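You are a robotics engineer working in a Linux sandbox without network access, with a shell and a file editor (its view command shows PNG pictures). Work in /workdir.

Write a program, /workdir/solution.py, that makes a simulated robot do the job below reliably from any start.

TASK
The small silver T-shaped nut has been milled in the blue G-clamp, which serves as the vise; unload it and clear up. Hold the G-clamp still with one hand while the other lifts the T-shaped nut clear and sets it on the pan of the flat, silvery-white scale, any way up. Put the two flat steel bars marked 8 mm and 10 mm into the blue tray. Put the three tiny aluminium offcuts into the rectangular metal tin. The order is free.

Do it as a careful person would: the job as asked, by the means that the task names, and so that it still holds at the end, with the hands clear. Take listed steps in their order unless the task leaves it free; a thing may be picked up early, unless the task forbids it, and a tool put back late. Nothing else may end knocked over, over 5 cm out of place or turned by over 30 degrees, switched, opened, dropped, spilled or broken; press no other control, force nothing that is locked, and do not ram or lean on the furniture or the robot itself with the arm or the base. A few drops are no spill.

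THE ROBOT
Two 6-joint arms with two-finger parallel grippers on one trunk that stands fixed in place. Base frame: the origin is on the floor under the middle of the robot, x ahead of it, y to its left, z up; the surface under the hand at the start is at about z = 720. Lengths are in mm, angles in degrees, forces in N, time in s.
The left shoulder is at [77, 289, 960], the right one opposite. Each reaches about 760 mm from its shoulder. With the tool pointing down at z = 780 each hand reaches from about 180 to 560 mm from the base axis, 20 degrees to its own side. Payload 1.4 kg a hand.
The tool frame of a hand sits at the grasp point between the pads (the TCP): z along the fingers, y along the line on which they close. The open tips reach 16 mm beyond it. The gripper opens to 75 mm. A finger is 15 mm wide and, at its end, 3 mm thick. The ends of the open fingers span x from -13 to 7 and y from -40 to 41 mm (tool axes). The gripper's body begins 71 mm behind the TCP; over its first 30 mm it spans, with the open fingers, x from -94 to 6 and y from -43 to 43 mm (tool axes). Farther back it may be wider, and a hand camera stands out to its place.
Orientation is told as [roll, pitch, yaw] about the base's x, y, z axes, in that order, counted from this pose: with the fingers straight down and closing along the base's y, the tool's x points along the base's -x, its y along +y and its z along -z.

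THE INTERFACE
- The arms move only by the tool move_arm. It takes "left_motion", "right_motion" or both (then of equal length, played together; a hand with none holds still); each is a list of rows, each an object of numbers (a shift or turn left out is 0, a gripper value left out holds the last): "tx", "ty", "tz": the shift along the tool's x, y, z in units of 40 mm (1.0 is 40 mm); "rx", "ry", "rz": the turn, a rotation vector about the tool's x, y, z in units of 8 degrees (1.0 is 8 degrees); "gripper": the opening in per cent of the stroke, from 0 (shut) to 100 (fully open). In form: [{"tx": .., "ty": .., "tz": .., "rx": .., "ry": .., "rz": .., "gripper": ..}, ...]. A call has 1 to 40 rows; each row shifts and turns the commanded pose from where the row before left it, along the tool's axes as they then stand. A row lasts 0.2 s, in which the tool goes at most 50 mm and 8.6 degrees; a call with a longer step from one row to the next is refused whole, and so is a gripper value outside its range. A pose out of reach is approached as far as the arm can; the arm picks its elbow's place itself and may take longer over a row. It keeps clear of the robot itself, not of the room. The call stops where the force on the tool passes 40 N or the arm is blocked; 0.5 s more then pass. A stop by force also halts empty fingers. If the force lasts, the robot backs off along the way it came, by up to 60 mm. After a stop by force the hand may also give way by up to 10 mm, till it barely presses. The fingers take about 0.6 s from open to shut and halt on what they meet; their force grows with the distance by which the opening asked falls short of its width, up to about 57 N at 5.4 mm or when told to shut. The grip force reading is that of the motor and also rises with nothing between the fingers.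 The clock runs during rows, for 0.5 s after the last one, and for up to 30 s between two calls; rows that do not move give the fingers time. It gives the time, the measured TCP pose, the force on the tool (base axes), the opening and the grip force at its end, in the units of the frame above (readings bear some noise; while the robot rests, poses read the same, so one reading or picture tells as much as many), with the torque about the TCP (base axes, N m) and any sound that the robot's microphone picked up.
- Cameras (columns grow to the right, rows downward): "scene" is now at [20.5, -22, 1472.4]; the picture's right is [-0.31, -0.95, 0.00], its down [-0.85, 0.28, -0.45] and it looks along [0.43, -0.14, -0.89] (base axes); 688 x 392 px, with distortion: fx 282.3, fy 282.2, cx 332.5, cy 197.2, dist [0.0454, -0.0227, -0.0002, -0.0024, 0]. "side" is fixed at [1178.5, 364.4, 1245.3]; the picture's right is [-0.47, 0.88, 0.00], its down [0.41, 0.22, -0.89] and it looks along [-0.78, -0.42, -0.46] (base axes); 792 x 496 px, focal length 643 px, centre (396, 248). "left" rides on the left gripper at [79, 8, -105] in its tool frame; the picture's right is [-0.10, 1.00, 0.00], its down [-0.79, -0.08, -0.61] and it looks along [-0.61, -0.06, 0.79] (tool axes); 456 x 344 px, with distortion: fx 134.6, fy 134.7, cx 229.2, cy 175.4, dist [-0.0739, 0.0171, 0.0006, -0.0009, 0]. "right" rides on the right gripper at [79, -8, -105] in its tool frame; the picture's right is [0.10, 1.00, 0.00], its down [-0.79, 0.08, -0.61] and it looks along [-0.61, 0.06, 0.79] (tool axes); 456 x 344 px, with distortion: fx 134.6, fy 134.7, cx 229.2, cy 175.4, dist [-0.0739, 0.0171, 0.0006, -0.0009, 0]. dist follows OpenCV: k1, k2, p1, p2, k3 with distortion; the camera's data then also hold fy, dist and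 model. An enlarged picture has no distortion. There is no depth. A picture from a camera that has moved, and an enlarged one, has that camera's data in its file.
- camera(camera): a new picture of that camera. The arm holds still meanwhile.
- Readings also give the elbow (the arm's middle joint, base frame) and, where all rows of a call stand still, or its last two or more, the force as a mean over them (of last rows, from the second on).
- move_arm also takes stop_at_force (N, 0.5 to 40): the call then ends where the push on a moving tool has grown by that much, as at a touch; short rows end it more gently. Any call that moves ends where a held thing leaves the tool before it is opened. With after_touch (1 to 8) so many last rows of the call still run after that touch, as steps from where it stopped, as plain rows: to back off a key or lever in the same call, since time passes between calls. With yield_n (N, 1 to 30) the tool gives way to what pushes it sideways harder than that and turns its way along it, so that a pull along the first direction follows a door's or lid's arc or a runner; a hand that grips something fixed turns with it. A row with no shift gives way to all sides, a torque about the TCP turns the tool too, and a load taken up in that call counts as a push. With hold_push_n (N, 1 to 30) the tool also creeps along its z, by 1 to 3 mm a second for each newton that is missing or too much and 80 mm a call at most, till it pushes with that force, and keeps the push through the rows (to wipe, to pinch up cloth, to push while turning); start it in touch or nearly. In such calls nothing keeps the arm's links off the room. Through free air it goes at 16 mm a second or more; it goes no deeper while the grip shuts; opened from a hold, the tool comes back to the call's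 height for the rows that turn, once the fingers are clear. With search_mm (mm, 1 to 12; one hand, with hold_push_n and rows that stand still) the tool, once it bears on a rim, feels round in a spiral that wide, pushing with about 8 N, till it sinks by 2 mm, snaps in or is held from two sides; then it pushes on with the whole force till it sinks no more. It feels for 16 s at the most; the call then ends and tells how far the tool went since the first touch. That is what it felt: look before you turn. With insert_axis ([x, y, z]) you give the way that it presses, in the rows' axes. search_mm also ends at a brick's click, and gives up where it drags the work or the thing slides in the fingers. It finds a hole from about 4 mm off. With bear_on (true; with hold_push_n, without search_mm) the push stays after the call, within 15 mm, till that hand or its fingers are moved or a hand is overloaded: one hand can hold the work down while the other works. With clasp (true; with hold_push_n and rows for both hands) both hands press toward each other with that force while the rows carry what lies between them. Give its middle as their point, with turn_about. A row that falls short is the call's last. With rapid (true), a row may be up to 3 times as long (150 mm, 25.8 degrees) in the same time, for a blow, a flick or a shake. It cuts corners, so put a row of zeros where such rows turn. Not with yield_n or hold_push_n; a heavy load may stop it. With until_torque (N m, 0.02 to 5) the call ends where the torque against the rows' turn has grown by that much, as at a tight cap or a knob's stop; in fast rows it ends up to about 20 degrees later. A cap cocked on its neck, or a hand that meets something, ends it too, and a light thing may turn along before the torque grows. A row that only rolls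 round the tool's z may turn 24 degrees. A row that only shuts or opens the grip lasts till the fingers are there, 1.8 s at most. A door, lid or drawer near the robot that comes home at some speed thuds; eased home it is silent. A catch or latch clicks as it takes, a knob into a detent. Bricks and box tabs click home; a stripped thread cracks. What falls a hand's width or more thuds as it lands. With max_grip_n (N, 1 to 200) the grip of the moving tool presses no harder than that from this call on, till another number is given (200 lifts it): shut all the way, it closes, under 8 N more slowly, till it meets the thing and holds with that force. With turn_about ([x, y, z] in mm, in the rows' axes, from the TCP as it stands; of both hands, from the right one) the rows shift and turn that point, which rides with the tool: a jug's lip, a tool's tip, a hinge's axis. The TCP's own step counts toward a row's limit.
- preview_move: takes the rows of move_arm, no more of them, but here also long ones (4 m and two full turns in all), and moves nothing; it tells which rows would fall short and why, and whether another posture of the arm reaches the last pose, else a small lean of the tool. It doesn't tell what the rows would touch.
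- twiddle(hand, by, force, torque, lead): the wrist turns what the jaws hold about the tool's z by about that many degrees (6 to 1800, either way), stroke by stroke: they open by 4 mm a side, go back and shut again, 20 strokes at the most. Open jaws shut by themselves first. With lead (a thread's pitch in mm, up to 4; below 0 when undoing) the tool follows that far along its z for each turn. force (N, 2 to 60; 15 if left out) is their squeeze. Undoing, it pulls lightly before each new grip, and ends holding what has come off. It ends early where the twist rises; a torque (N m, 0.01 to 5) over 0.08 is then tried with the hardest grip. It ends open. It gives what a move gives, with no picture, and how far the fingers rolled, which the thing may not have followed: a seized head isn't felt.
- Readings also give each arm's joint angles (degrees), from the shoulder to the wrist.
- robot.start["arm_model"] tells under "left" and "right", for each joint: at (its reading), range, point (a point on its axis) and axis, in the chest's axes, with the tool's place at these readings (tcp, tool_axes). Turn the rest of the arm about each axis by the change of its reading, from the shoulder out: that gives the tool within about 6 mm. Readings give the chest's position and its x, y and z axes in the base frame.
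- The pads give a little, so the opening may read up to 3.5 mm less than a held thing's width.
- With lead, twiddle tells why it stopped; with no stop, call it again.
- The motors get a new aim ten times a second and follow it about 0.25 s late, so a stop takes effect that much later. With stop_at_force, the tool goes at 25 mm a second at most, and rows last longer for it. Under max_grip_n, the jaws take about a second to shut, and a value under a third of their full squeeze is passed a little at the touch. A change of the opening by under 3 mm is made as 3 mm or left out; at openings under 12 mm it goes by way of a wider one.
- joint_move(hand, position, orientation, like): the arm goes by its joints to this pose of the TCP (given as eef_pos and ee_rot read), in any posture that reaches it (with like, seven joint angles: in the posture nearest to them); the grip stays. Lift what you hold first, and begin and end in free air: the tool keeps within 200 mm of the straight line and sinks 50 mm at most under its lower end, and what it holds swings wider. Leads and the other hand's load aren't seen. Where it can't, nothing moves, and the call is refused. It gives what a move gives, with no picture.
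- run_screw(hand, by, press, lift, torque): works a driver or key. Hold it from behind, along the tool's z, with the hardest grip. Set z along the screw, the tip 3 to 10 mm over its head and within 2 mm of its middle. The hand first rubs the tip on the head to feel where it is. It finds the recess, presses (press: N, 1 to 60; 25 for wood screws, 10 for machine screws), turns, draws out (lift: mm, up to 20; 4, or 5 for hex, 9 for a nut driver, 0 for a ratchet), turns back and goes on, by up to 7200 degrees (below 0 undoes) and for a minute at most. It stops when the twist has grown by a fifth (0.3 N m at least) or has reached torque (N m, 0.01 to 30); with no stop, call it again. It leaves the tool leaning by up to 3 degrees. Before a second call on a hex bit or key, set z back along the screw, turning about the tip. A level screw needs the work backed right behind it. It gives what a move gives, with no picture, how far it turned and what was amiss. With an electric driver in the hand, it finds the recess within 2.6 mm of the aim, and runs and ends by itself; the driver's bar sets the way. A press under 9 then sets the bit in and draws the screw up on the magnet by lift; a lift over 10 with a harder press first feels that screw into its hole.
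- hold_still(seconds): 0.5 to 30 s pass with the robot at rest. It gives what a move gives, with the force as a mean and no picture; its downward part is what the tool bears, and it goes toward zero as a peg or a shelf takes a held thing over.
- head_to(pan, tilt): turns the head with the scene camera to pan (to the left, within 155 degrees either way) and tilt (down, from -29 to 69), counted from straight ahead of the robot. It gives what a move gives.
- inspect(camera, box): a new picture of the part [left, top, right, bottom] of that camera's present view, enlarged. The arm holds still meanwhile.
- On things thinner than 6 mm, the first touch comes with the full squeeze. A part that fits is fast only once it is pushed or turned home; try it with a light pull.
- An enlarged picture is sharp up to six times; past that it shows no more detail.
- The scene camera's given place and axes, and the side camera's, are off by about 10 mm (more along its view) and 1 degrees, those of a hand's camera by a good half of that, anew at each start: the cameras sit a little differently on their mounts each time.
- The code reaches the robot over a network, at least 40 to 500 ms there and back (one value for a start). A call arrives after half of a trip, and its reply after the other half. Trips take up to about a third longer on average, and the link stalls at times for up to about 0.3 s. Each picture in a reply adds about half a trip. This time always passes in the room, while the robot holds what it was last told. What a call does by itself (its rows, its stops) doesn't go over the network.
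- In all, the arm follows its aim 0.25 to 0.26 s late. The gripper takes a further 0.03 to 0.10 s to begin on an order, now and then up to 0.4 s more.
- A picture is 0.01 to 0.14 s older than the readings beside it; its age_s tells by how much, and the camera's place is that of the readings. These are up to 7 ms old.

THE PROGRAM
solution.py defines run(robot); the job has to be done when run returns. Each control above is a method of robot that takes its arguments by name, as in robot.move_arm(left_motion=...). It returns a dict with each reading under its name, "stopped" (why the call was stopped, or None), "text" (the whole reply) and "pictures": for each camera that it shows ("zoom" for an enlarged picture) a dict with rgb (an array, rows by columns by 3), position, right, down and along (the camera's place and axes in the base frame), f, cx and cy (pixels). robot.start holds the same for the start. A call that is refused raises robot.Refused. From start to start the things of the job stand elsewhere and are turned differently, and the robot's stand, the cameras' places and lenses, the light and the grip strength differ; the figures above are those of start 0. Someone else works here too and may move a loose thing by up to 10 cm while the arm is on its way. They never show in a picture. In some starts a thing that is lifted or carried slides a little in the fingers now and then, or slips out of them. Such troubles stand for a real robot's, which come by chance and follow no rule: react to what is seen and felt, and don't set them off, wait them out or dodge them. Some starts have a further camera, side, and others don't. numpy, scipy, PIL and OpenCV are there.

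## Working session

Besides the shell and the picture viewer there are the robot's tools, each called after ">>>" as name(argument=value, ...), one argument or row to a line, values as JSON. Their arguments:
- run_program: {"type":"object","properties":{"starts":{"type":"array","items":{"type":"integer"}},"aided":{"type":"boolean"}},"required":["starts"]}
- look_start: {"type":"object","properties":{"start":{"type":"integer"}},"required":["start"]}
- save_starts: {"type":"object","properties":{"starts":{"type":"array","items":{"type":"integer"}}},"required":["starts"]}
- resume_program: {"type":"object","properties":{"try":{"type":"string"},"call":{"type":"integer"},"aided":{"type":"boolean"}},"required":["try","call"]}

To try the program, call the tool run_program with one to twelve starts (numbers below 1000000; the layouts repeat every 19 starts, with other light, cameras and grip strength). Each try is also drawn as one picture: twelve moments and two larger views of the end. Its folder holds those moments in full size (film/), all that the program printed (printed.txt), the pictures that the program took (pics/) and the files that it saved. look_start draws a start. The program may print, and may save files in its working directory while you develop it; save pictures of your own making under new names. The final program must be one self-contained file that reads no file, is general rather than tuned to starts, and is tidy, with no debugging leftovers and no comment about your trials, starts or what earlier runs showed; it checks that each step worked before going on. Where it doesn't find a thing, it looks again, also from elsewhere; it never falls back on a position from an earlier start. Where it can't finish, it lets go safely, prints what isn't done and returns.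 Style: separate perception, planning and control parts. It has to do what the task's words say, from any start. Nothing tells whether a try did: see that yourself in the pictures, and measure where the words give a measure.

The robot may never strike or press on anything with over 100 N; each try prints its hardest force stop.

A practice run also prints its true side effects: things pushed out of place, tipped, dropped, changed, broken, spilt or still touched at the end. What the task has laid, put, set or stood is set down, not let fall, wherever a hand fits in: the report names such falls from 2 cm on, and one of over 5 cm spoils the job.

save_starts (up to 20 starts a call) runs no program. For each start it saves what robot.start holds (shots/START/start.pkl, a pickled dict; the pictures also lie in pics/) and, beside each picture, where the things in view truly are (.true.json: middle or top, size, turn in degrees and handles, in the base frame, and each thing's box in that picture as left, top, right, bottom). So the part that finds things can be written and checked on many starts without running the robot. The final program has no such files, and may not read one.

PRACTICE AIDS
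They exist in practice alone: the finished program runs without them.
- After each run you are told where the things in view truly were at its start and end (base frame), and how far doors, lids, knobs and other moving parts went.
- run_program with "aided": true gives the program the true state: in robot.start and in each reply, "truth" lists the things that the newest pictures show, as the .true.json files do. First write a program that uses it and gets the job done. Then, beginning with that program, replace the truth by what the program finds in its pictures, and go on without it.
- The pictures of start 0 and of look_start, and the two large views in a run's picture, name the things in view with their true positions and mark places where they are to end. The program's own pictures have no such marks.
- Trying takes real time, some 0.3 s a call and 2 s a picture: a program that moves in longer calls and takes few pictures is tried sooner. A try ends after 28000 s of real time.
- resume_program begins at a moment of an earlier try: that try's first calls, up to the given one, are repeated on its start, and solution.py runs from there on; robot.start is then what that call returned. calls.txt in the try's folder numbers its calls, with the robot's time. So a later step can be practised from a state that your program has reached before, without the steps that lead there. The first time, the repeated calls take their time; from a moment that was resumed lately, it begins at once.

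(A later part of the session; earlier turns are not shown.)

View /workdir/v/a.png

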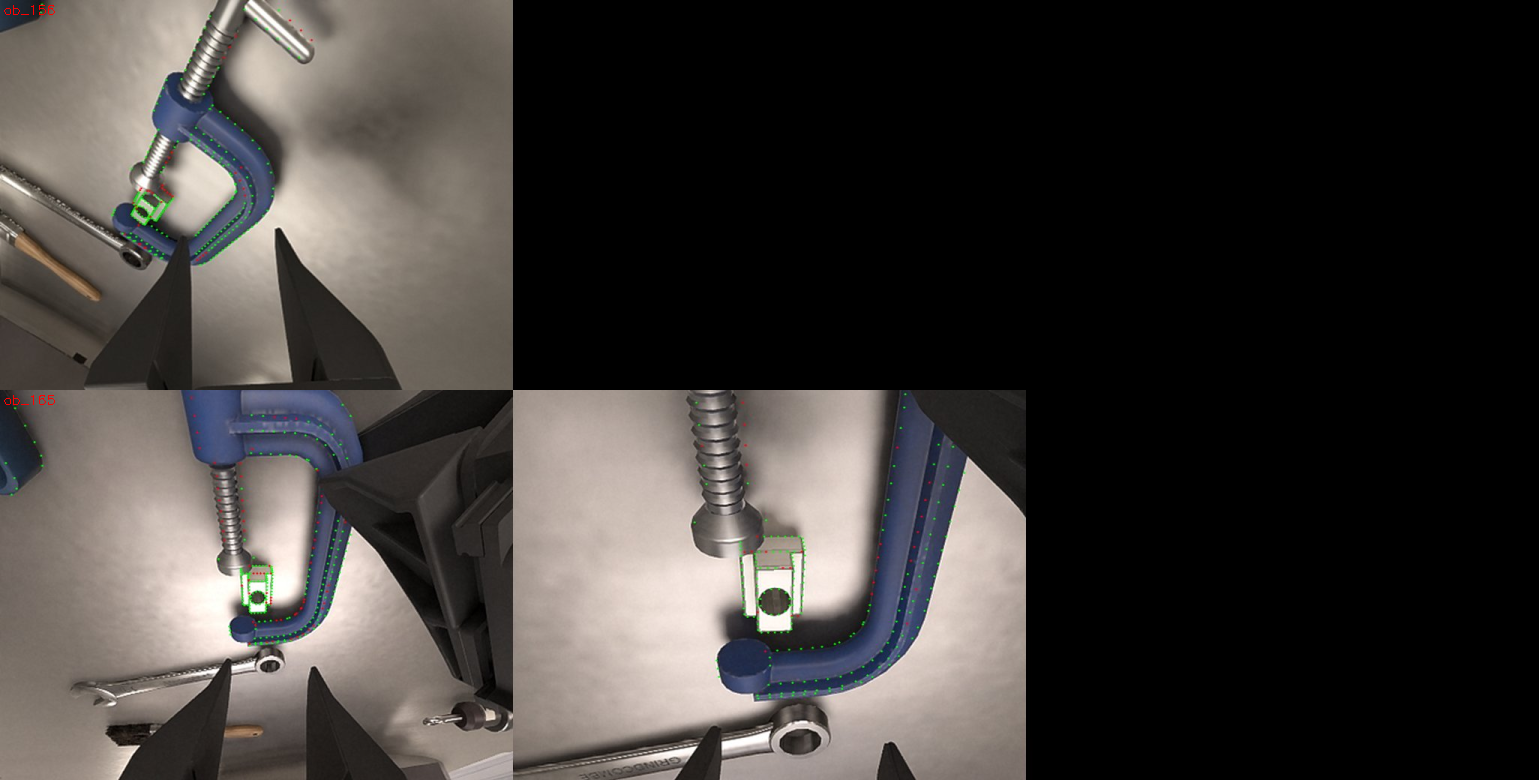

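```bash
cd /workdir; ls; wc -l src/*.py; cat src/a_geometry.py
```

```text
__pycache__
dev
lay.py
mont.py
pics
runs
shots
solution.py
src
start0
v
  345 src/a_geometry.py
  133 src/b_view.py
  192 src/c_belief.py
  306 src/d_world.py
  287 src/e_plan.py
  125 src/f_control.py
  258 src/g_job.py
 1646 total
"""Unload the G-clamp and clear up the bench.

The file has five parts: geometry and models, perception, planning, control and the job.
Lengths are in mm and angles in radians unless a name says otherwise; a pose is a 4 x 4
matrix in the base frame.
"""

import itertools
from collections import namedtuple

import cv2
import numpy as np
from numpy import degrees, radians
from numpy.linalg import inv as inverse
from scipy.spatial import cKDTree
from scipy.spatial.transform import Rotation

# ======================================================================================
# Geometry and models
# ======================================================================================

BENCH = 720.0
HANDS = ("left", "right")
X, Y, Z = np.eye(3)
DOWN = np.diag([-1.0, 1.0, -1.0])


def unit(v):
    return v / np.maximum(np.linalg.norm(v, axis=-1, keepdims=True), 1e-9)


def rot(vector):
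    vector = np.asarray(vector, float)
    return Rotation.from_rotvec(vector.reshape(-1, 3)).as_matrix().reshape(*vector.shape, 3)


def about(axis, angle):
    return rot(np.multiply.outer(angle, axis))


def rotvec(matrix):
    return Rotation.from_matrix(matrix).as_rotvec()


def vectors(*parts):
    return np.stack(np.broadcast_arrays(*parts), -1)


def pose(position=(0, 0, 0), axes=np.eye(3)):
    result = np.zeros(np.broadcast_shapes(np.shape(position)[:-1], axes.shape[:-2]) + (4, 4))
    result[..., :3, :3], result[..., :3, 3], result[..., 3, 3] = axes, position, 1
    return result


def twist(six):
    """The pose of a shift and a rotation vector."""
    return pose(six[:3], rot(six[3:]))


def apply(frame, points):
    """A point or a list of points, taken from one frame (or from each of many) to the base."""
    origin = frame[..., None, :3, 3] if np.ndim(points) > 1 else frame[..., :3, 3]
    return np.asarray(points, float) @ frame[..., :3, :3].swapaxes(-1, -2) + origin


def raised(frame, height):
    return pose(frame[..., :3, 3] + np.multiply.outer(height, Z), frame[..., :3, :3])


def blend(start, end, share):
    step = np.multiply.outer(share, end[:3, 3] - start[:3, 3])
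    return pose(start[:3, 3] + step, start[:3, :3] @ about(rotvec(start[:3, :3].T @ end[:3, :3]), share))


def apart(first, second):
    """The distance and the angle between two poses."""
    cosine = (np.trace(first[:3, :3].T @ second[:3, :3]) - 1) / 2
    return np.linalg.norm(first[:3, 3] - second[:3, 3]), np.arccos(np.clip(cosine, -1, 1))


def wrap(angle):
    return (angle + np.pi) % (2 * np.pi) - np.pi


def attitude(heading, lean=0.0, roll=0.0):
    """Tool axes: the fingers slant towards the heading by lean and to its left by roll."""
    return about(Z, heading) @ about(X, roll) @ about(-Y, lean) @ DOWN


class Kinematics:
    """One arm. Its joints are azimuth, shoulder, elbow, wrist pitch, wrist yaw and roll."""

    OFFSETS = np.array([[0, 0, 0], [20, 0, 0], [0, 0, 264], [-60, 0, 245], [0, 0, 74], [0, 0, 0]], float)
    AXES = np.array([Z, Y, Y, Y, -X, Z])
    TCP = np.array([44.0, 0.0, 166.3])
    LOW = radians([-140, -85, 30, -85, -80, -114])
    HIGH = radians([140, 114, 170, 85, 80, 114])

    def __init__(self, chest, hand):
        self.side = 1 if hand == "left" else -1
        self.root = np.add(chest, [60, 300 * self.side, 0])

    def links(self, joints):
        """The pose of each link at its joint, and of the tool."""
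        steps = pose(self.OFFSETS, rot(np.asarray(joints)[..., None] * self.AXES))
        frames = [pose(self.root)]
        for index in range(6):
            frames.append(frames[-1] @ steps[..., index, :, :])
        return frames[1:] + [frames[-1] @ pose(self.TCP)]

    def forward(self, joints):
        return self.links(joints)[-1]

    def solve(self, tool):
        """The joint angles for a tool pose, and by how far the arm falls short of it with its elbow still bent."""
        x, y, z = np.moveaxis(apply(tool, -self.TCP) - self.root, -1, 0)
        azimuth = np.arctan2(y, x)
        local = about(-Z, azimuth) @ tool[..., :3, :3]
        pitch = np.arctan2(local[..., 0, 2], local[..., 2, 2])
        out = np.hypot(x, y) - self.OFFSETS[1, 0] - self.OFFSETS[4, 2] * np.sin(pitch)
        up = z - self.OFFSETS[4, 2] * np.cos(pitch)
        upper, fore, span = self.OFFSETS[2, 2], np.linalg.norm(self.OFFSETS[3]), np.hypot(out, up)
        straight = np.arctan2(-self.OFFSETS[3, 0], self.OFFSETS[3, 2])
        longest = abs(upper + fore * np.exp(1j * (self.LOW[2] - straight)))
        bend = np.arccos(np.maximum((np.minimum(span, longest) ** 2 - upper ** 2 - fore ** 2) / (2 * upper * fore), -1))
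        shoulder = np.arctan2(out, up) - np.arctan2(fore * np.sin(bend), upper + fore * np.cos(bend))
        elbow = bend + straight
        yaw, roll = np.arcsin(np.clip(local[..., 1, 2], -1, 1)), np.arctan2(local[..., 1, 0], local[..., 1, 1])
        return vectors(azimuth, shoulder, elbow, wrap(pitch - shoulder - elbow), yaw, roll), span - longest

    def margin(self, tool):
        """How far the joints stay from their limits at a pose; below zero where it is out of reach."""
        joints, short = self.solve(tool)
        return np.minimum(joints - self.LOW, self.HIGH - joints).min(-1) - np.maximum(short, 0) / 100


def cuboid(xs, ys, zs):
    return np.array(list(itertools.product(xs, ys, zs)), float)


def finger_points(sections, front):
    """Points on both faces of one finger, whose pad lies in the plane y = 0."""
    points = []
    for z in (16, 12, 8, 4, 0, -5, -10, -16, -23, -31, -40, -50, -62):
        rear, thick = (np.interp(-z, -sections[:, 0], sections[:, k]) for k in (1, 2))
        points += itertools.product(np.linspace(rear, front, 4 if z > 0 else 6), (0, thick), (z,))
    return np.array(points)


class Gripper:
    """The hand's shape in its tool frame."""

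    STROKE = 75.0
    FRONT = 7.0
    # Sections of a finger from the tip on: z, its rear x and its thickness.
    SECTIONS = np.array([[16, -5, 3], [0, -19, 5.5], [-10, -28, 7], [-20, -38, 11], [-30, -48, 15],
                         [-40, -62, 19], [-50, -94, 26], [-66, -94, 28]], float)
    FINGER = finger_points(SECTIONS, FRONT)
    PAD = np.array([(x, 0, z) for x in np.arange(-40, 7.1, 1.0) for z in np.arange(-24, 16.1, 1.0)
                    if x > -5 - 0.87 * (16 - z)])
    CASING = [cuboid((-96, 8), (-43, 43), (-85, -60)), cuboid((-94, -15), (-27, 27), (-140, -85))]
    # Balls (x, y, z, radius) that cover the carriage, the motor, the camera and its stalk.
    BALLS = np.array([(x, y, -74, 17) for x in (-82, -56, -31, -6) for y in (-29, 0, 29)]
                     + [(-44, 0, z, 32) for z in (-105, -135, -166)]
                     + [(x, 0, -121, 9) for x in (5, 25, 45, 62)] + [(87, y, -119, 16) for y in (-8, 8)], float)

    @classmethod
    def fingers(cls, opening):
        """Points on both fingers, for one opening or for each of many."""
        one = cls.FINGER + np.multiply.outer(np.divide(opening, 2), Y)[..., None, :]
        return np.concatenate([one, one * [1, -1, 1]], -2)

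    @classmethod
    def hulls(cls, opening):
        """The hand as convex pieces, each given by its corners."""
        pieces = list(cls.CASING)
        for side in (-1, 1):
            rings = [cuboid((rear, cls.FRONT), (side * opening / 2, side * (opening / 2 + thick)), (z,))
                     for z, rear, thick in cls.SECTIONS]
            pieces += [np.concatenate(pair) for pair in zip(rings, rings[1:])]
        return pieces


Block = namedtuple("Block", "length width foot top corner wall", defaults=(0.0, 0.0))
Rod = namedtuple("Rod", "start end radius rise")
Edges = namedtuple("Edges", "point tangent faces radius line")


def rounded_rectangle(length, width, corner, z, centre=(0, 0)):
    """The straight pieces of an outline, anticlockwise, as pairs of end points."""
    arc = np.linspace(0, np.pi / 2, 4 if corner else 1)
    points = []
    for quarter, (sx, sy) in enumerate([(1, 1), (-1, 1), (-1, -1), (1, -1)]):
        for angle in arc + quarter * np.pi / 2:
            points.append([centre[0] + sx * (length / 2 - corner) + corner * np.cos(angle),
                           centre[1] + sy * (width / 2 - corner) + corner * np.sin(angle), z])
    points = np.array(points)
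    return [(a, b) for a, b in zip(points, np.roll(points, -1, 0)) if np.linalg.norm(b - a) > 0.5]


def outward(start, end):
    return unit(np.cross(end - start, Z))


def top_lines(*outline, **where):
    return [(a, b, Z, Z) for a, b in rounded_rectangle(*outline, **where)]


def foot_lines(*outline):
    return [(a, b, outward(a, b), outward(a, b)) for a, b in rounded_rectangle(*outline)]


def block_lines(block):
    """The creases of a square-cornered block, each with the normals of its two faces."""
    foot = foot_lines(block.length, block.width, 0, block.foot)
    upright = [(b, b + Z * (block.top - block.foot), face, np.cross(Z, face)) for _, b, face, _ in foot]
    return top_lines(block.length, block.width, 0, block.top) + foot + upright


def sample_edges(lines, rods, spacing):
    """Points along creases and along both outlines of round rods."""
    strands = [(a, b, (first, second), np.zeros(3)) for a, b, first, second in lines]
    for rod in rods:
        radius = np.array([rod.radius, rod.radius, rod.rise])
        strands += [(rod.start, rod.end, (Z, Z), radius), (rod.end, rod.start, (Z, Z), radius)]
    rows = []
    for index, (a, b, faces, radius) in enumerate(strands):
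        count = max(1, round(np.linalg.norm(b - a) / spacing))
        rows += [(a + (b - a) * (k + 0.5) / count, unit(b - a), faces, radius, index) for k in range(count)]
    return Edges(*map(np.array, zip(*rows)))


class Shape:
    """A kind of part in its own frame, whose origin lies in the middle of its foot."""

    def __init__(self, name, size, slack, outline, lines=(), blocks=(), rods=(), blur=0.35, period=np.pi,
                 blank=0, lettering=()):
        self.name, self.size, self.slack = name, np.array(size, float), np.array(slack, float)
        self.blocks, self.rods, self.blur, self.period, self.blank = blocks, rods, blur, period, blank
        self.lettering = np.array(lettering, float)
        self.radius = np.hypot(*size[:2]) / 2
        self.spacing = spacing = 2.5 if self.radius < 50 else 5.0
        self.edges = sample_edges(lines, rods, spacing)
        self.outline = sample_edges(outline, (), 1.5 * spacing)

    def distance(self, points):
        """The signed distance of points from the part."""
        result = np.full(points.shape[:-1], np.inf)
        for block in self.blocks:
            over = np.abs(points[..., :2]) - [block.length / 2 - block.corner, block.width / 2 - block.corner]
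            flat = np.linalg.norm(np.maximum(over, 0), axis=-1) + np.minimum(over.max(-1), 0) - block.corner
            if block.wall:
                flat = np.abs(flat + block.wall / 2) - block.wall / 2
            result = np.minimum(result, self.joined(flat, points[..., 2] - block.top))
        for rod in self.rods:
            half, offset = (rod.end - rod.start) / 2, points - (rod.start + rod.end) / 2
            along = offset @ unit(half)
            across = (offset - along[..., None] * unit(half)) * [1, 1, rod.radius / rod.rise]
            radial = np.linalg.norm(across, axis=-1) - rod.radius
            result = np.minimum(result, self.joined(radial, np.abs(along) - np.linalg.norm(half)))
        return result

    @staticmethod
    def joined(first, second):
        return np.hypot(np.maximum(first, 0), np.maximum(second, 0)) + np.minimum(np.maximum(first, second), 0)


def block_shape(name, size, slack, **looks):
    block = Block(size[0], size[1], 0, size[2])
    return Shape(name, size, slack, top_lines(size[0], size[1], 0, size[2]), block_lines(block), [block], **looks)


def box_shape(name, size, corner, inset):
    """An open box whose visible rim and foot lie inset from its nominal size."""
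    length, width, height = size
    rim = top_lines(length - inset, width - inset, corner, height - 0.3)
    lines = rim + foot_lines(length - 1, width - 1, corner, 2.0)
    return Shape(name, size, (0.7, 0.7, 0.5), rim, lines, [Block(length, width, 0, height, corner, 3.5)], blur=0.6)


def nut_shape():
    base, boss = Block(26, 22, 0, 9), Block(26, 12.5, 9, 18)
    top = top_lines(26, 12.5, 0, 18) + top_lines(11, 11, 5.5, 18)
    lines = block_lines(base) + block_lines(boss) + top_lines(11, 11, 5.5, 18)
    hidden_seam = [line for line in lines if abs(line[2][0]) > 0.5 and line[0][2] == line[1][2] == 9]
    lines = [line for line in lines if not any(line is seam for seam in hidden_seam)]
    return Shape("nut", (26, 22, 18), (0.2, 0.2, 0.2), top, lines, [base, boss], blank=1)


def scale_shape():
    top = top_lines(169, 219, 22, 17.7) + top_lines(60, 24, 0, 18, centre=DISPLAY)
    lines = top + top_lines(18.6, 18.6, 9.3, 21, centre=(55, -87))
    return Shape("scale", (170, 220, 18), (0.7, 0.7, 0.5), top, lines, [Block(170, 220, 0, 18, 22)],
                 blur=0.7, period=2 * np.pi)


def clamp_centre_line():
    """The middle of the clamp's frame, from the screw's boss round to the anvil."""
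    arc = np.linspace(0, np.pi / 2, 5)
    near = [(-9.5 - 28 * np.cos(a), 11 + 28 * np.sin(a), 11) for a in arc]
    far = [(58.5 + 28 * np.sin(a), 11 + 28 * np.cos(a), 11) for a in arc]
    return np.array([(-38.5, -12, 13.5)] + near + far + [(85, -19, 14)])


def clamp_shape():
    def on_screw(start, end, radius):
        return Rod(np.array([start, *SCREW_AXIS]), np.array([end, *SCREW_AXIS]), radius, radius)

    line = clamp_centre_line()
    frame = [Rod(a, b, 10.7, 8.5) for a, b in zip(line, line[1:])]
    rib = [Rod(rod.start + 9 * Z, rod.end + 9 * Z, 2.0, 2.0) for rod in frame]
    screw = [on_screw(-50.5, -27, 11.5), on_screw(71.5, 84.5, 10.5), on_screw(-27, 11, 5.8),
             on_screw(-84, -50.5, 5.8), on_screw(17, 21.5, 10.7),
             Rod(np.array([-94.5, -50, 19.5]), np.array([-94.5, 11, 13]), 3.3, 3.3)]
    outline = []
    for rod, side in itertools.product(frame + screw[2:4], (-1, 1)):
        shift = side * rod.radius * outward(rod.start, rod.end)
        outline.append((*[np.append((end + shift)[:2], 12.0) for end in (rod.start, rod.end)], Z, Z))
    return Shape("clamp", (194, 99, 27), (0.7, 0.5, 0.7), outline, rods=frame + rib + screw,
                 blur=0.8, period=2 * np.pi)


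def fingertips_shape():
    """The outline of the open fingers' ends as the hand's camera sees it."""
    lines, half = [], Gripper.STROKE / 2
    for side in (-1, 1):
        outer = [(7, side * (half + thick), z) for z, thick in [(-22, 11.8), (-10.5, 7.1), (16, 2.7)]]
        chain = np.array(outer + [(x, side * half, z) for x, z in [(7, 16), (-4.5, 16), (-18.5, 0)]])
        lines += [(a, b, X, X) for a, b in zip(chain, chain[1:])]
    return Shape("fingertips", (1, 1, 1), (0, 0, 0), lines, lines, blur=0.25)


DISPLAY = (0.0, -88.0)
SCREW_AXIS = (-21.0, 16.0)
OFFCUT = block_shape("offcut", (23.5, 19.5, 12), (2.5, 1.5, 0.3), blank=15)
BAR = block_shape("bar", (70, 35, 9), (0.4, 0.4, 1.0), blank=8, lettering=vectors(np.arange(-16, 17, 4), 0, 9))
TRAY = box_shape("tray", (160, 110, 30), 8, 0.8)
TIN = box_shape("tin", (150, 100, 50), 8, 1.5)
NUT, SCALE, CLAMP, FINGERTIPS = nut_shape(), scale_shape(), clamp_shape(), fingertips_shape()

# Where each kind of part belongs: how many there are, the height of the floor, and the spots on it.
Goal = namedtuple("Goal", "part count holder floor spots leeway")
GOALS = (Goal(OFFCUT, 3, TIN, 4.0, np.array([[-42, 0], [0, 0], [42, 0]]), (14, 18)),
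         Goal(BAR, 2, TRAY, 4.0, np.array([[-36, 0], [36, 0]]), (16, 16)),
         Goal(NUT, 1, SCALE, 18.0, np.array([[0, 18]]), (48, 45)))
```

```bash
cd /workdir; cat src/b_view.py src/c_belief.py
```

```text
# ======================================================================================
# Perception
# ======================================================================================

BINS = 12


def direction_bin(tangent):
    return np.round(np.arctan2(tangent[..., 1], tangent[..., 0]) / np.pi * BINS).astype(int) % BINS


def sample(image, points):
    """Bilinear values of an image at a list of (column, row) points."""
    points = np.asarray(points, np.float32).reshape(-1, 2)
    padded = np.pad(points, ((0, 1024 - len(points) % 1024), (0, 0))).reshape(-1, 1024, 2)
    values = cv2.remap(image, padded, None, cv2.INTER_LINEAR, borderMode=cv2.BORDER_REPLICATE)
    return values.reshape(-1, *image.shape[2:])[:len(points)]


def find_edgels(rgb):
    """The sharp edges of a picture: sub-pixel points, their tangents and their strengths."""
    level = np.sqrt(rgb.astype(np.float32) + 15)
    smooth = cv2.GaussianBlur(level, (0, 0), 0.9)
    gx, gy = (cv2.Scharr(smooth, cv2.CV_32F, dx, 1 - dx) / 32 for dx in (1, 0))
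    xx, xy, yy = (gx * gx).mean(2), (gx * gy).mean(2), (gy * gy).mean(2)
    angle = 0.5 * np.arctan2(2 * xy, xx - yy)
    strength = np.sqrt((xx + yy + np.hypot(xx - yy, 2 * xy)) / 2)
    grain = max(np.percentile(strength[(rgb.max(2) < 250)], 35), 0.008)
    scaled = np.minimum(strength / grain * 50, 30000)
    dx, dy = ((scaled * part(angle)).astype(np.int16) for part in (np.cos, np.sin))
    rows, columns = np.nonzero(cv2.Canny(dx, dy, 50 * 2.8, 50 * 5.5, L2gradient=True)[2:-2, 2:-2])
    rows, columns = rows + 2, columns + 2
    points = np.stack([columns, rows], 1).astype(float)
    normal = np.stack([np.cos(angle[rows, columns]), np.sin(angle[rows, columns])], 1)
    far_back, back, peak, ahead, far_ahead = (sample(strength, points + k * normal) for k in (-4, -1, 0, 1, 4))
    offset = np.clip(0.5 * (back - ahead) / np.minimum(back - 2 * peak + ahead, -1e-6), -0.7, 0.7)
    sharp = peak - np.minimum(far_back, far_ahead) > np.maximum(0.5 * peak, 2 * grain)
    return (points + offset[:, None] * normal)[sharp], (normal[:, ::-1] * [1, -1])[sharp], peak[sharp]


def distance_maps(points, tangents, shape):
    """For each direction, the distance of every cell from the nearest edgel that runs that way."""
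    cells = np.round(points).astype(int)
    inside = (cells >= 0).all(1) & (cells < shape[::-1]).all(1)
    maps = []
    for angle in np.arange(BINS) * np.pi / BINS:
        chosen = inside & (np.abs(tangents @ [np.cos(angle), np.sin(angle)]) > np.cos(radians(13)))
        blank = np.ones(shape, np.uint8)
        blank[cells[chosen, 1], cells[chosen, 0]] = 0
        maps.append(np.minimum(cv2.distanceTransform(blank, cv2.DIST_L2, 5), 1e3))
    return np.array(maps)


class View:
    """One picture with its lens, the camera pose given with it, and its edges."""

    DIRECTION_WEIGHT = 4.0

    def __init__(self, picture, camera):
        self.camera, self.rgb = camera, picture["rgb"]
        axes = np.array([picture["right"], picture["down"], picture["along"]]).T
        self.given = pose(picture["position"], Rotation.from_matrix(axes).as_matrix())
        self.focal = np.array([picture["f"], picture.get("fy", picture["f"])])
        self.centre = np.array([picture["cx"], picture["cy"]])
        self.distortion = np.array(picture.get("dist", np.zeros(5)), float)
        self.size = np.array(self.rgb.shape[1::-1])
        self.blocked = np.zeros(self.rgb.shape[:2], np.uint8)
        self.points, self.tangents, self.strengths = find_edgels(self.rgb)
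        self.tree = cKDTree(self.keys(self.points, self.tangents))
        self.maps = None

    def keys(self, points, tangents):
        doubled = np.stack([tangents[:, 0] ** 2 - tangents[:, 1] ** 2, 2 * tangents[:, 0] * tangents[:, 1]], 1)
        return np.hstack([points, self.DIRECTION_WEIGHT * doubled])

    def pixels(self, points):
        """Where points given in the camera's frame appear."""
        flat = points[..., :2] / np.maximum(points[..., 2:], 1.0)
        x, y = flat[..., 0], flat[..., 1]
        k1, k2, p1, p2, k3 = self.distortion
        r2 = np.minimum(x * x + y * y, 4.5 if k2 > 0 else 2.2)
        radial = 1 + r2 * (k1 + r2 * (k2 + r2 * k3))
        bent = [x * radial + 2 * p1 * x * y + p2 * (r2 + 2 * x * x), y * radial + p1 * (r2 + 2 * y * y) + 2 * p2 * x * y]
        return np.stack(bent, -1) * self.focal + self.centre

    def rays(self, pixels):
        """The directions of pixels in the camera's frame."""
        rays = np.column_stack([(pixels - self.centre) / self.focal, np.ones(len(pixels))])
        for _ in range(8 if self.distortion.any() else 0):
            rays[:, :2] += (pixels - self.pixels(rays)) / self.focal
        return rays

    def shows(self, points):
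        """Which points, given in the camera's frame, lie in the picture and clear of the robot."""
        pixels = self.pixels(points)
        inside = (points[:, 2] > 15) & (pixels > 3).all(1) & (pixels < self.size - 4).all(1)
        cells = np.clip(pixels, 0, self.size - 1).astype(int)
        return inside & (self.blocked[cells[:, 1], cells[:, 0]] == 0)

    def box(self, centre, zoom):
        """The part of the picture round a pixel that gives this enlargement."""
        half = self.size / zoom / 2
        centre = np.clip(centre, half, self.size - half)
        return [int(round(value)) for value in (*(centre - half), *(centre + half))]

    def block(self, hulls):
        """Mark convex bodies, given in the camera's frame, as hiding what lies behind them."""
        for corners in hulls:
            corners = corners[corners[:, 2] > 5]
            if len(corners) > 2:
                pixels = np.clip(self.pixels(corners), -2e4, 2e4).astype(np.int32)
                cv2.fillConvexPoly(self.blocked, cv2.convexHull(pixels), 1)
        reach = 2 * round(1.5 + self.focal[0] / 90) + 1
        self.blocked = cv2.dilate(self.blocked, cv2.getStructuringElement(cv2.MORPH_ELLIPSE, (reach, reach)))

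    def edge_distance(self, pixels, bins):
        if self.maps is None:
            self.maps = distance_maps(self.points, self.tangents, self.rgb.shape[:2])
        cells = np.clip(np.round(pixels), 0, self.size - 1).astype(np.int32)
        return self.maps[bins, cells[..., 1], cells[..., 0]]

    def nearest_edges(self, pixels, tangents):
        """For each model point: the offset of the nearest like edgel across the edge, and its distance."""
        if not len(self.points):
            return np.zeros(len(pixels)), np.full(len(pixels), 1e3)
        _, index = self.tree.query(self.keys(pixels, tangents))
        gap = self.points[index] - pixels
        across = gap[:, 0] * tangents[:, 1] - gap[:, 1] * tangents[:, 0]
        along = np.maximum(np.abs((gap * tangents).sum(1)) - 1, 0)
        parallel = np.abs((self.tangents[index] * tangents).sum(1)) > np.cos(radians(22))
        return across, np.where(parallel, np.hypot(across, along), 1e3)


class Thing:
    """A part that has been found. Its share of the belief is x, y, yaw and its three sizes."""

    def __init__(self, shape, slot, level=BENCH):
        self.shape, self.slot, self.level = shape, slot, level

    def frame(self, mean):
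        x, y, yaw = mean[self.slot[:3]]
        return pose((x, y, self.level), about(Z, yaw))

    def stretch(self, mean):
        return mean[self.slot[3:]] / self.shape.size

    def points(self, mean, local):
        return apply(self.frame(mean), local * self.stretch(mean))

    def distance(self, mean, points, within):
        """The signed distance of points from the part, capped at within."""
        local = apply(inverse(self.frame(mean)), points) / self.stretch(mean)
        near = (np.abs(local) < self.shape.size * [0.5, 0.5, 1] + within + 2).all(-1)
        result = np.full(points.shape[:-1], float(within))
        result[near] = np.minimum(self.shape.distance(local[near]), within)
        return result

    def outside(self, mean, spots):
        """How far points on the bench lie outside the rectangle that the part covers."""
        local = apply(inverse(self.frame(mean)), np.insert(spots[..., :2], 2, 0, -1))
        over = np.abs(local[..., :2]) - mean[self.slot[3:5]] / 2
        return Shape.joined(over[..., 0], over[..., 1])


class Trace:
    """The model edges that one view should show, and where they fall in it."""

    def __init__(self, view, things, occluders, mean, locate):
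        self.view, self.things, self.locate = view, things, locate
        camera = locate(mean, view)
        self.local, columns = [], []
        for index, thing in enumerate(things):
            edges = thing.shape.edges
            sight = unit(apply(inverse(thing.frame(mean)), camera[:3, 3]) - edges.point)
            side = edges.radius * unit(np.cross(edges.tangent, sight))
            local = edges.point + edges.radius * unit(side)
            seen = np.einsum("nfk,nk->nf", edges.faces, sight).max(1) > 0.08
            seen &= view.shows(apply(inverse(camera), thing.points(mean, local)))
            seen[seen] = ~self.hidden(thing.points(mean, local[seen]), camera[:3, 3], occluders, mean)
            self.local.append(local[seen])
            here, ahead = (apply(inverse(camera), thing.points(mean, local[seen] + k * edges.tangent[seen]))
                           for k in (0, 1))
            step = view.pixels(ahead) - view.pixels(here)
            columns.append((np.full(len(step), index), 1000 * index + edges.line[seen], unit(step),
                            np.minimum(np.linalg.norm(step, axis=1) * thing.shape.spacing / 3, 1),
                            thing.shape.blur * view.focal[0] / np.linalg.norm(here, axis=1),
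                            np.abs(edges.tangent[seen]).argmax(1)))
        self.owner, self.line, self.tangent, self.share, self.blur, self.axis = map(np.concatenate, zip(*columns))

    @staticmethod
    def hidden(points, eye, occluders, mean):
        path = points[:, None] + unit(eye - points)[:, None] * np.arange(3, 120, 2.0)[:, None]
        low = (path[..., 2] < BENCH + 55) & (np.linalg.norm(path - eye, axis=-1) > 10)
        inside = np.zeros(low.shape, bool)
        for thing in occluders:
            inside[low] |= thing.distance(mean, path[low], 0) < -0.9
        return inside.any(1)

    def pixels(self, mean):
        points = np.concatenate([thing.points(mean, local) for thing, local in zip(self.things, self.local)])
        return self.view.pixels(apply(inverse(self.locate(mean, self.view)), points))

    def slopes(self, mean, active):
        base, nudges = self.pixels(mean), 1e-5 * np.eye(len(mean))[active]
        return np.stack([(self.pixels(mean + nudge) - base) / 1e-5 for nudge in nudges], -1)

    def measure(self, mean, slack):
        """Offsets across the edges, their weights, and how surely each edge point was found."""
        across, distance = self.view.nearest_edges(self.pixels(mean), self.tangent)
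        tolerance = np.hypot(0.9, self.blur)
        trust = self.share * np.exp(-0.5 * (distance / np.maximum(tolerance, slack)) ** 2)
        alike = np.bincount(self.line, trust)[self.line]
        variance = 0.5 + slack ** 2 + alike * (0.04 + 0.5 * self.blur ** 2)
        return across, trust / variance, self.share * (distance < 1.5 * tolerance)

    def unexplained(self, mean):
        """Which of the view's edgels lie off all model edges."""
        if not len(self.owner):
            return np.ones(len(self.view.points), bool)
        pixels = self.pixels(mean)
        distance, index = cKDTree(pixels).query(self.view.points, 3)
        index = np.minimum(index, len(pixels) - 1)
        across = np.abs(((self.view.points[:, None] - pixels[index]) * self.tangent[index, ::-1] * [1, -1]).sum(-1))
        return ~((across < 2 + 3 * self.blur[index]) & (distance < 3 + 6 * self.blur[index])).any(1)


Fit = namedtuple("Fit", "mean covariance support extent")


class Belief:
    """A Gaussian belief over the poses of the parts and the errors of the cameras and arms."""

    def __init__(self):
        self.mean, self.covariance = np.zeros(0), np.zeros((0, 0))
        self.random = np.random.default_rng(0)

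    def add(self, mean, deviation):
        slot = len(self.mean) + np.arange(len(deviation))
        self.mean = np.append(self.mean, np.zeros(len(slot)))
        self.covariance = np.pad(self.covariance, (0, len(slot)))
        self.reset(slot, mean, deviation)
        return slot

    def tie(self, slot, value, sources):
        """Make new entries share the errors of the older ones from which they were worked out."""
        slopes = np.array([value(self.mean + nudge) - value(self.mean) for nudge in 1e-5 * np.eye(len(self.mean))[sources]])
        mixing = np.eye(len(self.mean))
        mixing[np.ix_(slot, sources)] = slopes.T / 1e-5
        self.covariance = mixing @ self.covariance @ mixing.T

    def truncate(self, size):
        self.mean, self.covariance = self.mean[:size], self.covariance[:size, :size]

    def fade(self, slot, kept, deviation):
        """Let part of what is known of a wandering error lapse."""
        self.mean[slot] *= kept
        self.covariance[slot] *= kept
        self.covariance[:, slot] *= kept
        self.loosen(slot, np.sqrt(1 - kept ** 2) * deviation)

    def reset(self, slot, mean, deviation):
        self.mean[slot] = mean
        self.covariance[slot] = self.covariance[:, slot] = 0
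        self.loosen(slot, deviation)

    def loosen(self, slot, deviation):
        self.covariance[slot, slot] += np.square(deviation)

    def adopt(self, fit):
        self.mean, self.covariance = fit.mean, fit.covariance

    def fit(self, views, things, occluders, locate, camera_slots, search=True):
        """Align the things' edges with the pictures; the belief itself stays as it is."""
        active = np.concatenate([camera_slots] + [thing.slot for thing in things]).astype(int)
        prior, mean = self.covariance[np.ix_(active, active)], self.mean.copy()
        traces = [Trace(view, things, occluders, mean, locate) for view in views if things]
        if search and sum(len(trace.owner) for trace in traces):
            mean[active] += self.search(traces, active, prior)
            traces = [Trace(view, things, occluders, mean, locate) for view in views]
        traces = [trace for trace in traces if len(trace.owner)]
        if not traces:
            return Fit(mean, self.covariance, dict.fromkeys(things, 0.0), dict.fromkeys(things, 0.0))
        normal = np.concatenate([trace.tangent[:, ::-1] * [1, -1] for trace in traces])
        slopes = np.einsum("nk,nkm->nm", normal, np.concatenate([trace.slopes(mean, active) for trace in traces]))
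        for slack in (3.0, 2.5, 2.0, 1.5, 1.0, 0.5, 0.0, 0.0):
            across, weight, found = map(np.concatenate, zip(*[trace.measure(mean, slack) for trace in traces]))
            information = slopes.T @ (slopes * weight[:, None])
            pull = slopes.T @ (weight * across) + information @ (mean - self.mean)[active]
            gain = self.covariance[:, active] @ inverse(np.eye(len(active)) + information @ prior)
            mean = self.mean + gain @ pull
        covariance = self.covariance - gain @ information @ self.covariance[active]
        owner, share = (np.concatenate([getattr(trace, name) for trace in traces]) for name in ("owner", "share"))
        extent = np.bincount(owner, share, len(things))
        support = np.bincount(owner, found, len(things)) / np.maximum(extent, 1e-6)
        return Fit(mean, (covariance + covariance.T) / 2, dict(zip(things, support)), dict(zip(things, extent)))

    def search(self, traces, active, prior):
        """A coarse-to-fine random search along the belief's widest directions."""
        values, axes = np.linalg.eigh(prior)
        root = axes * np.sqrt(np.maximum(values, 0))
        stride = 1 + sum(len(trace.owner) for trace in traces) // 400
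        traces = [trace for trace in traces if len(trace.owner)]
        motions = [trace.slopes(self.mean, active)[::stride] @ root for trace in traces]
        stacked = np.concatenate(motions).reshape(-1, len(active))
        _, spread, modes = np.linalg.svd(stacked / np.sqrt(len(stacked) / 2), full_matrices=False)
        modes, spread = modes[spread > 0.7], spread[spread > 0.7]
        if not len(spread):
            return np.zeros(len(active))
        motions = [(motion @ modes.T).astype(np.float32) for motion in motions]
        pixels = [trace.pixels(self.mean)[::stride] for trace in traces]
        count = int(np.clip(150 * spread[0], 400, 4000))
        trials = self.random.normal(0, 1.2, (count, len(spread)))
        trials[0] = 0
        for reach in np.geomspace(max(spread[0] / 4, 2.5), 1.3, 4 + int(spread[0] > 8) * 3):
            score = -0.5 * np.square(trials).sum(1)
            for trace, base, motion in zip(traces, pixels, motions):
                moved = base + (trials @ motion.reshape(-1, len(spread)).T).reshape(len(trials), -1, 2)
                distance = trace.view.edge_distance(moved, direction_bin(trace.tangent[::stride]))
                score += 0.6 * np.exp(-0.5 * np.square(distance / reach)) @ trace.share[::stride]
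            best = trials[np.argsort(-score)[:count // 25]]
            jitter = self.random.normal(0, np.minimum(0.5, 0.6 * reach / spread), (14 * len(best), len(spread)))
            trials = np.concatenate([best, np.repeat(best, 14, 0) + jitter])
        return root @ modes.T @ trials[0]
```

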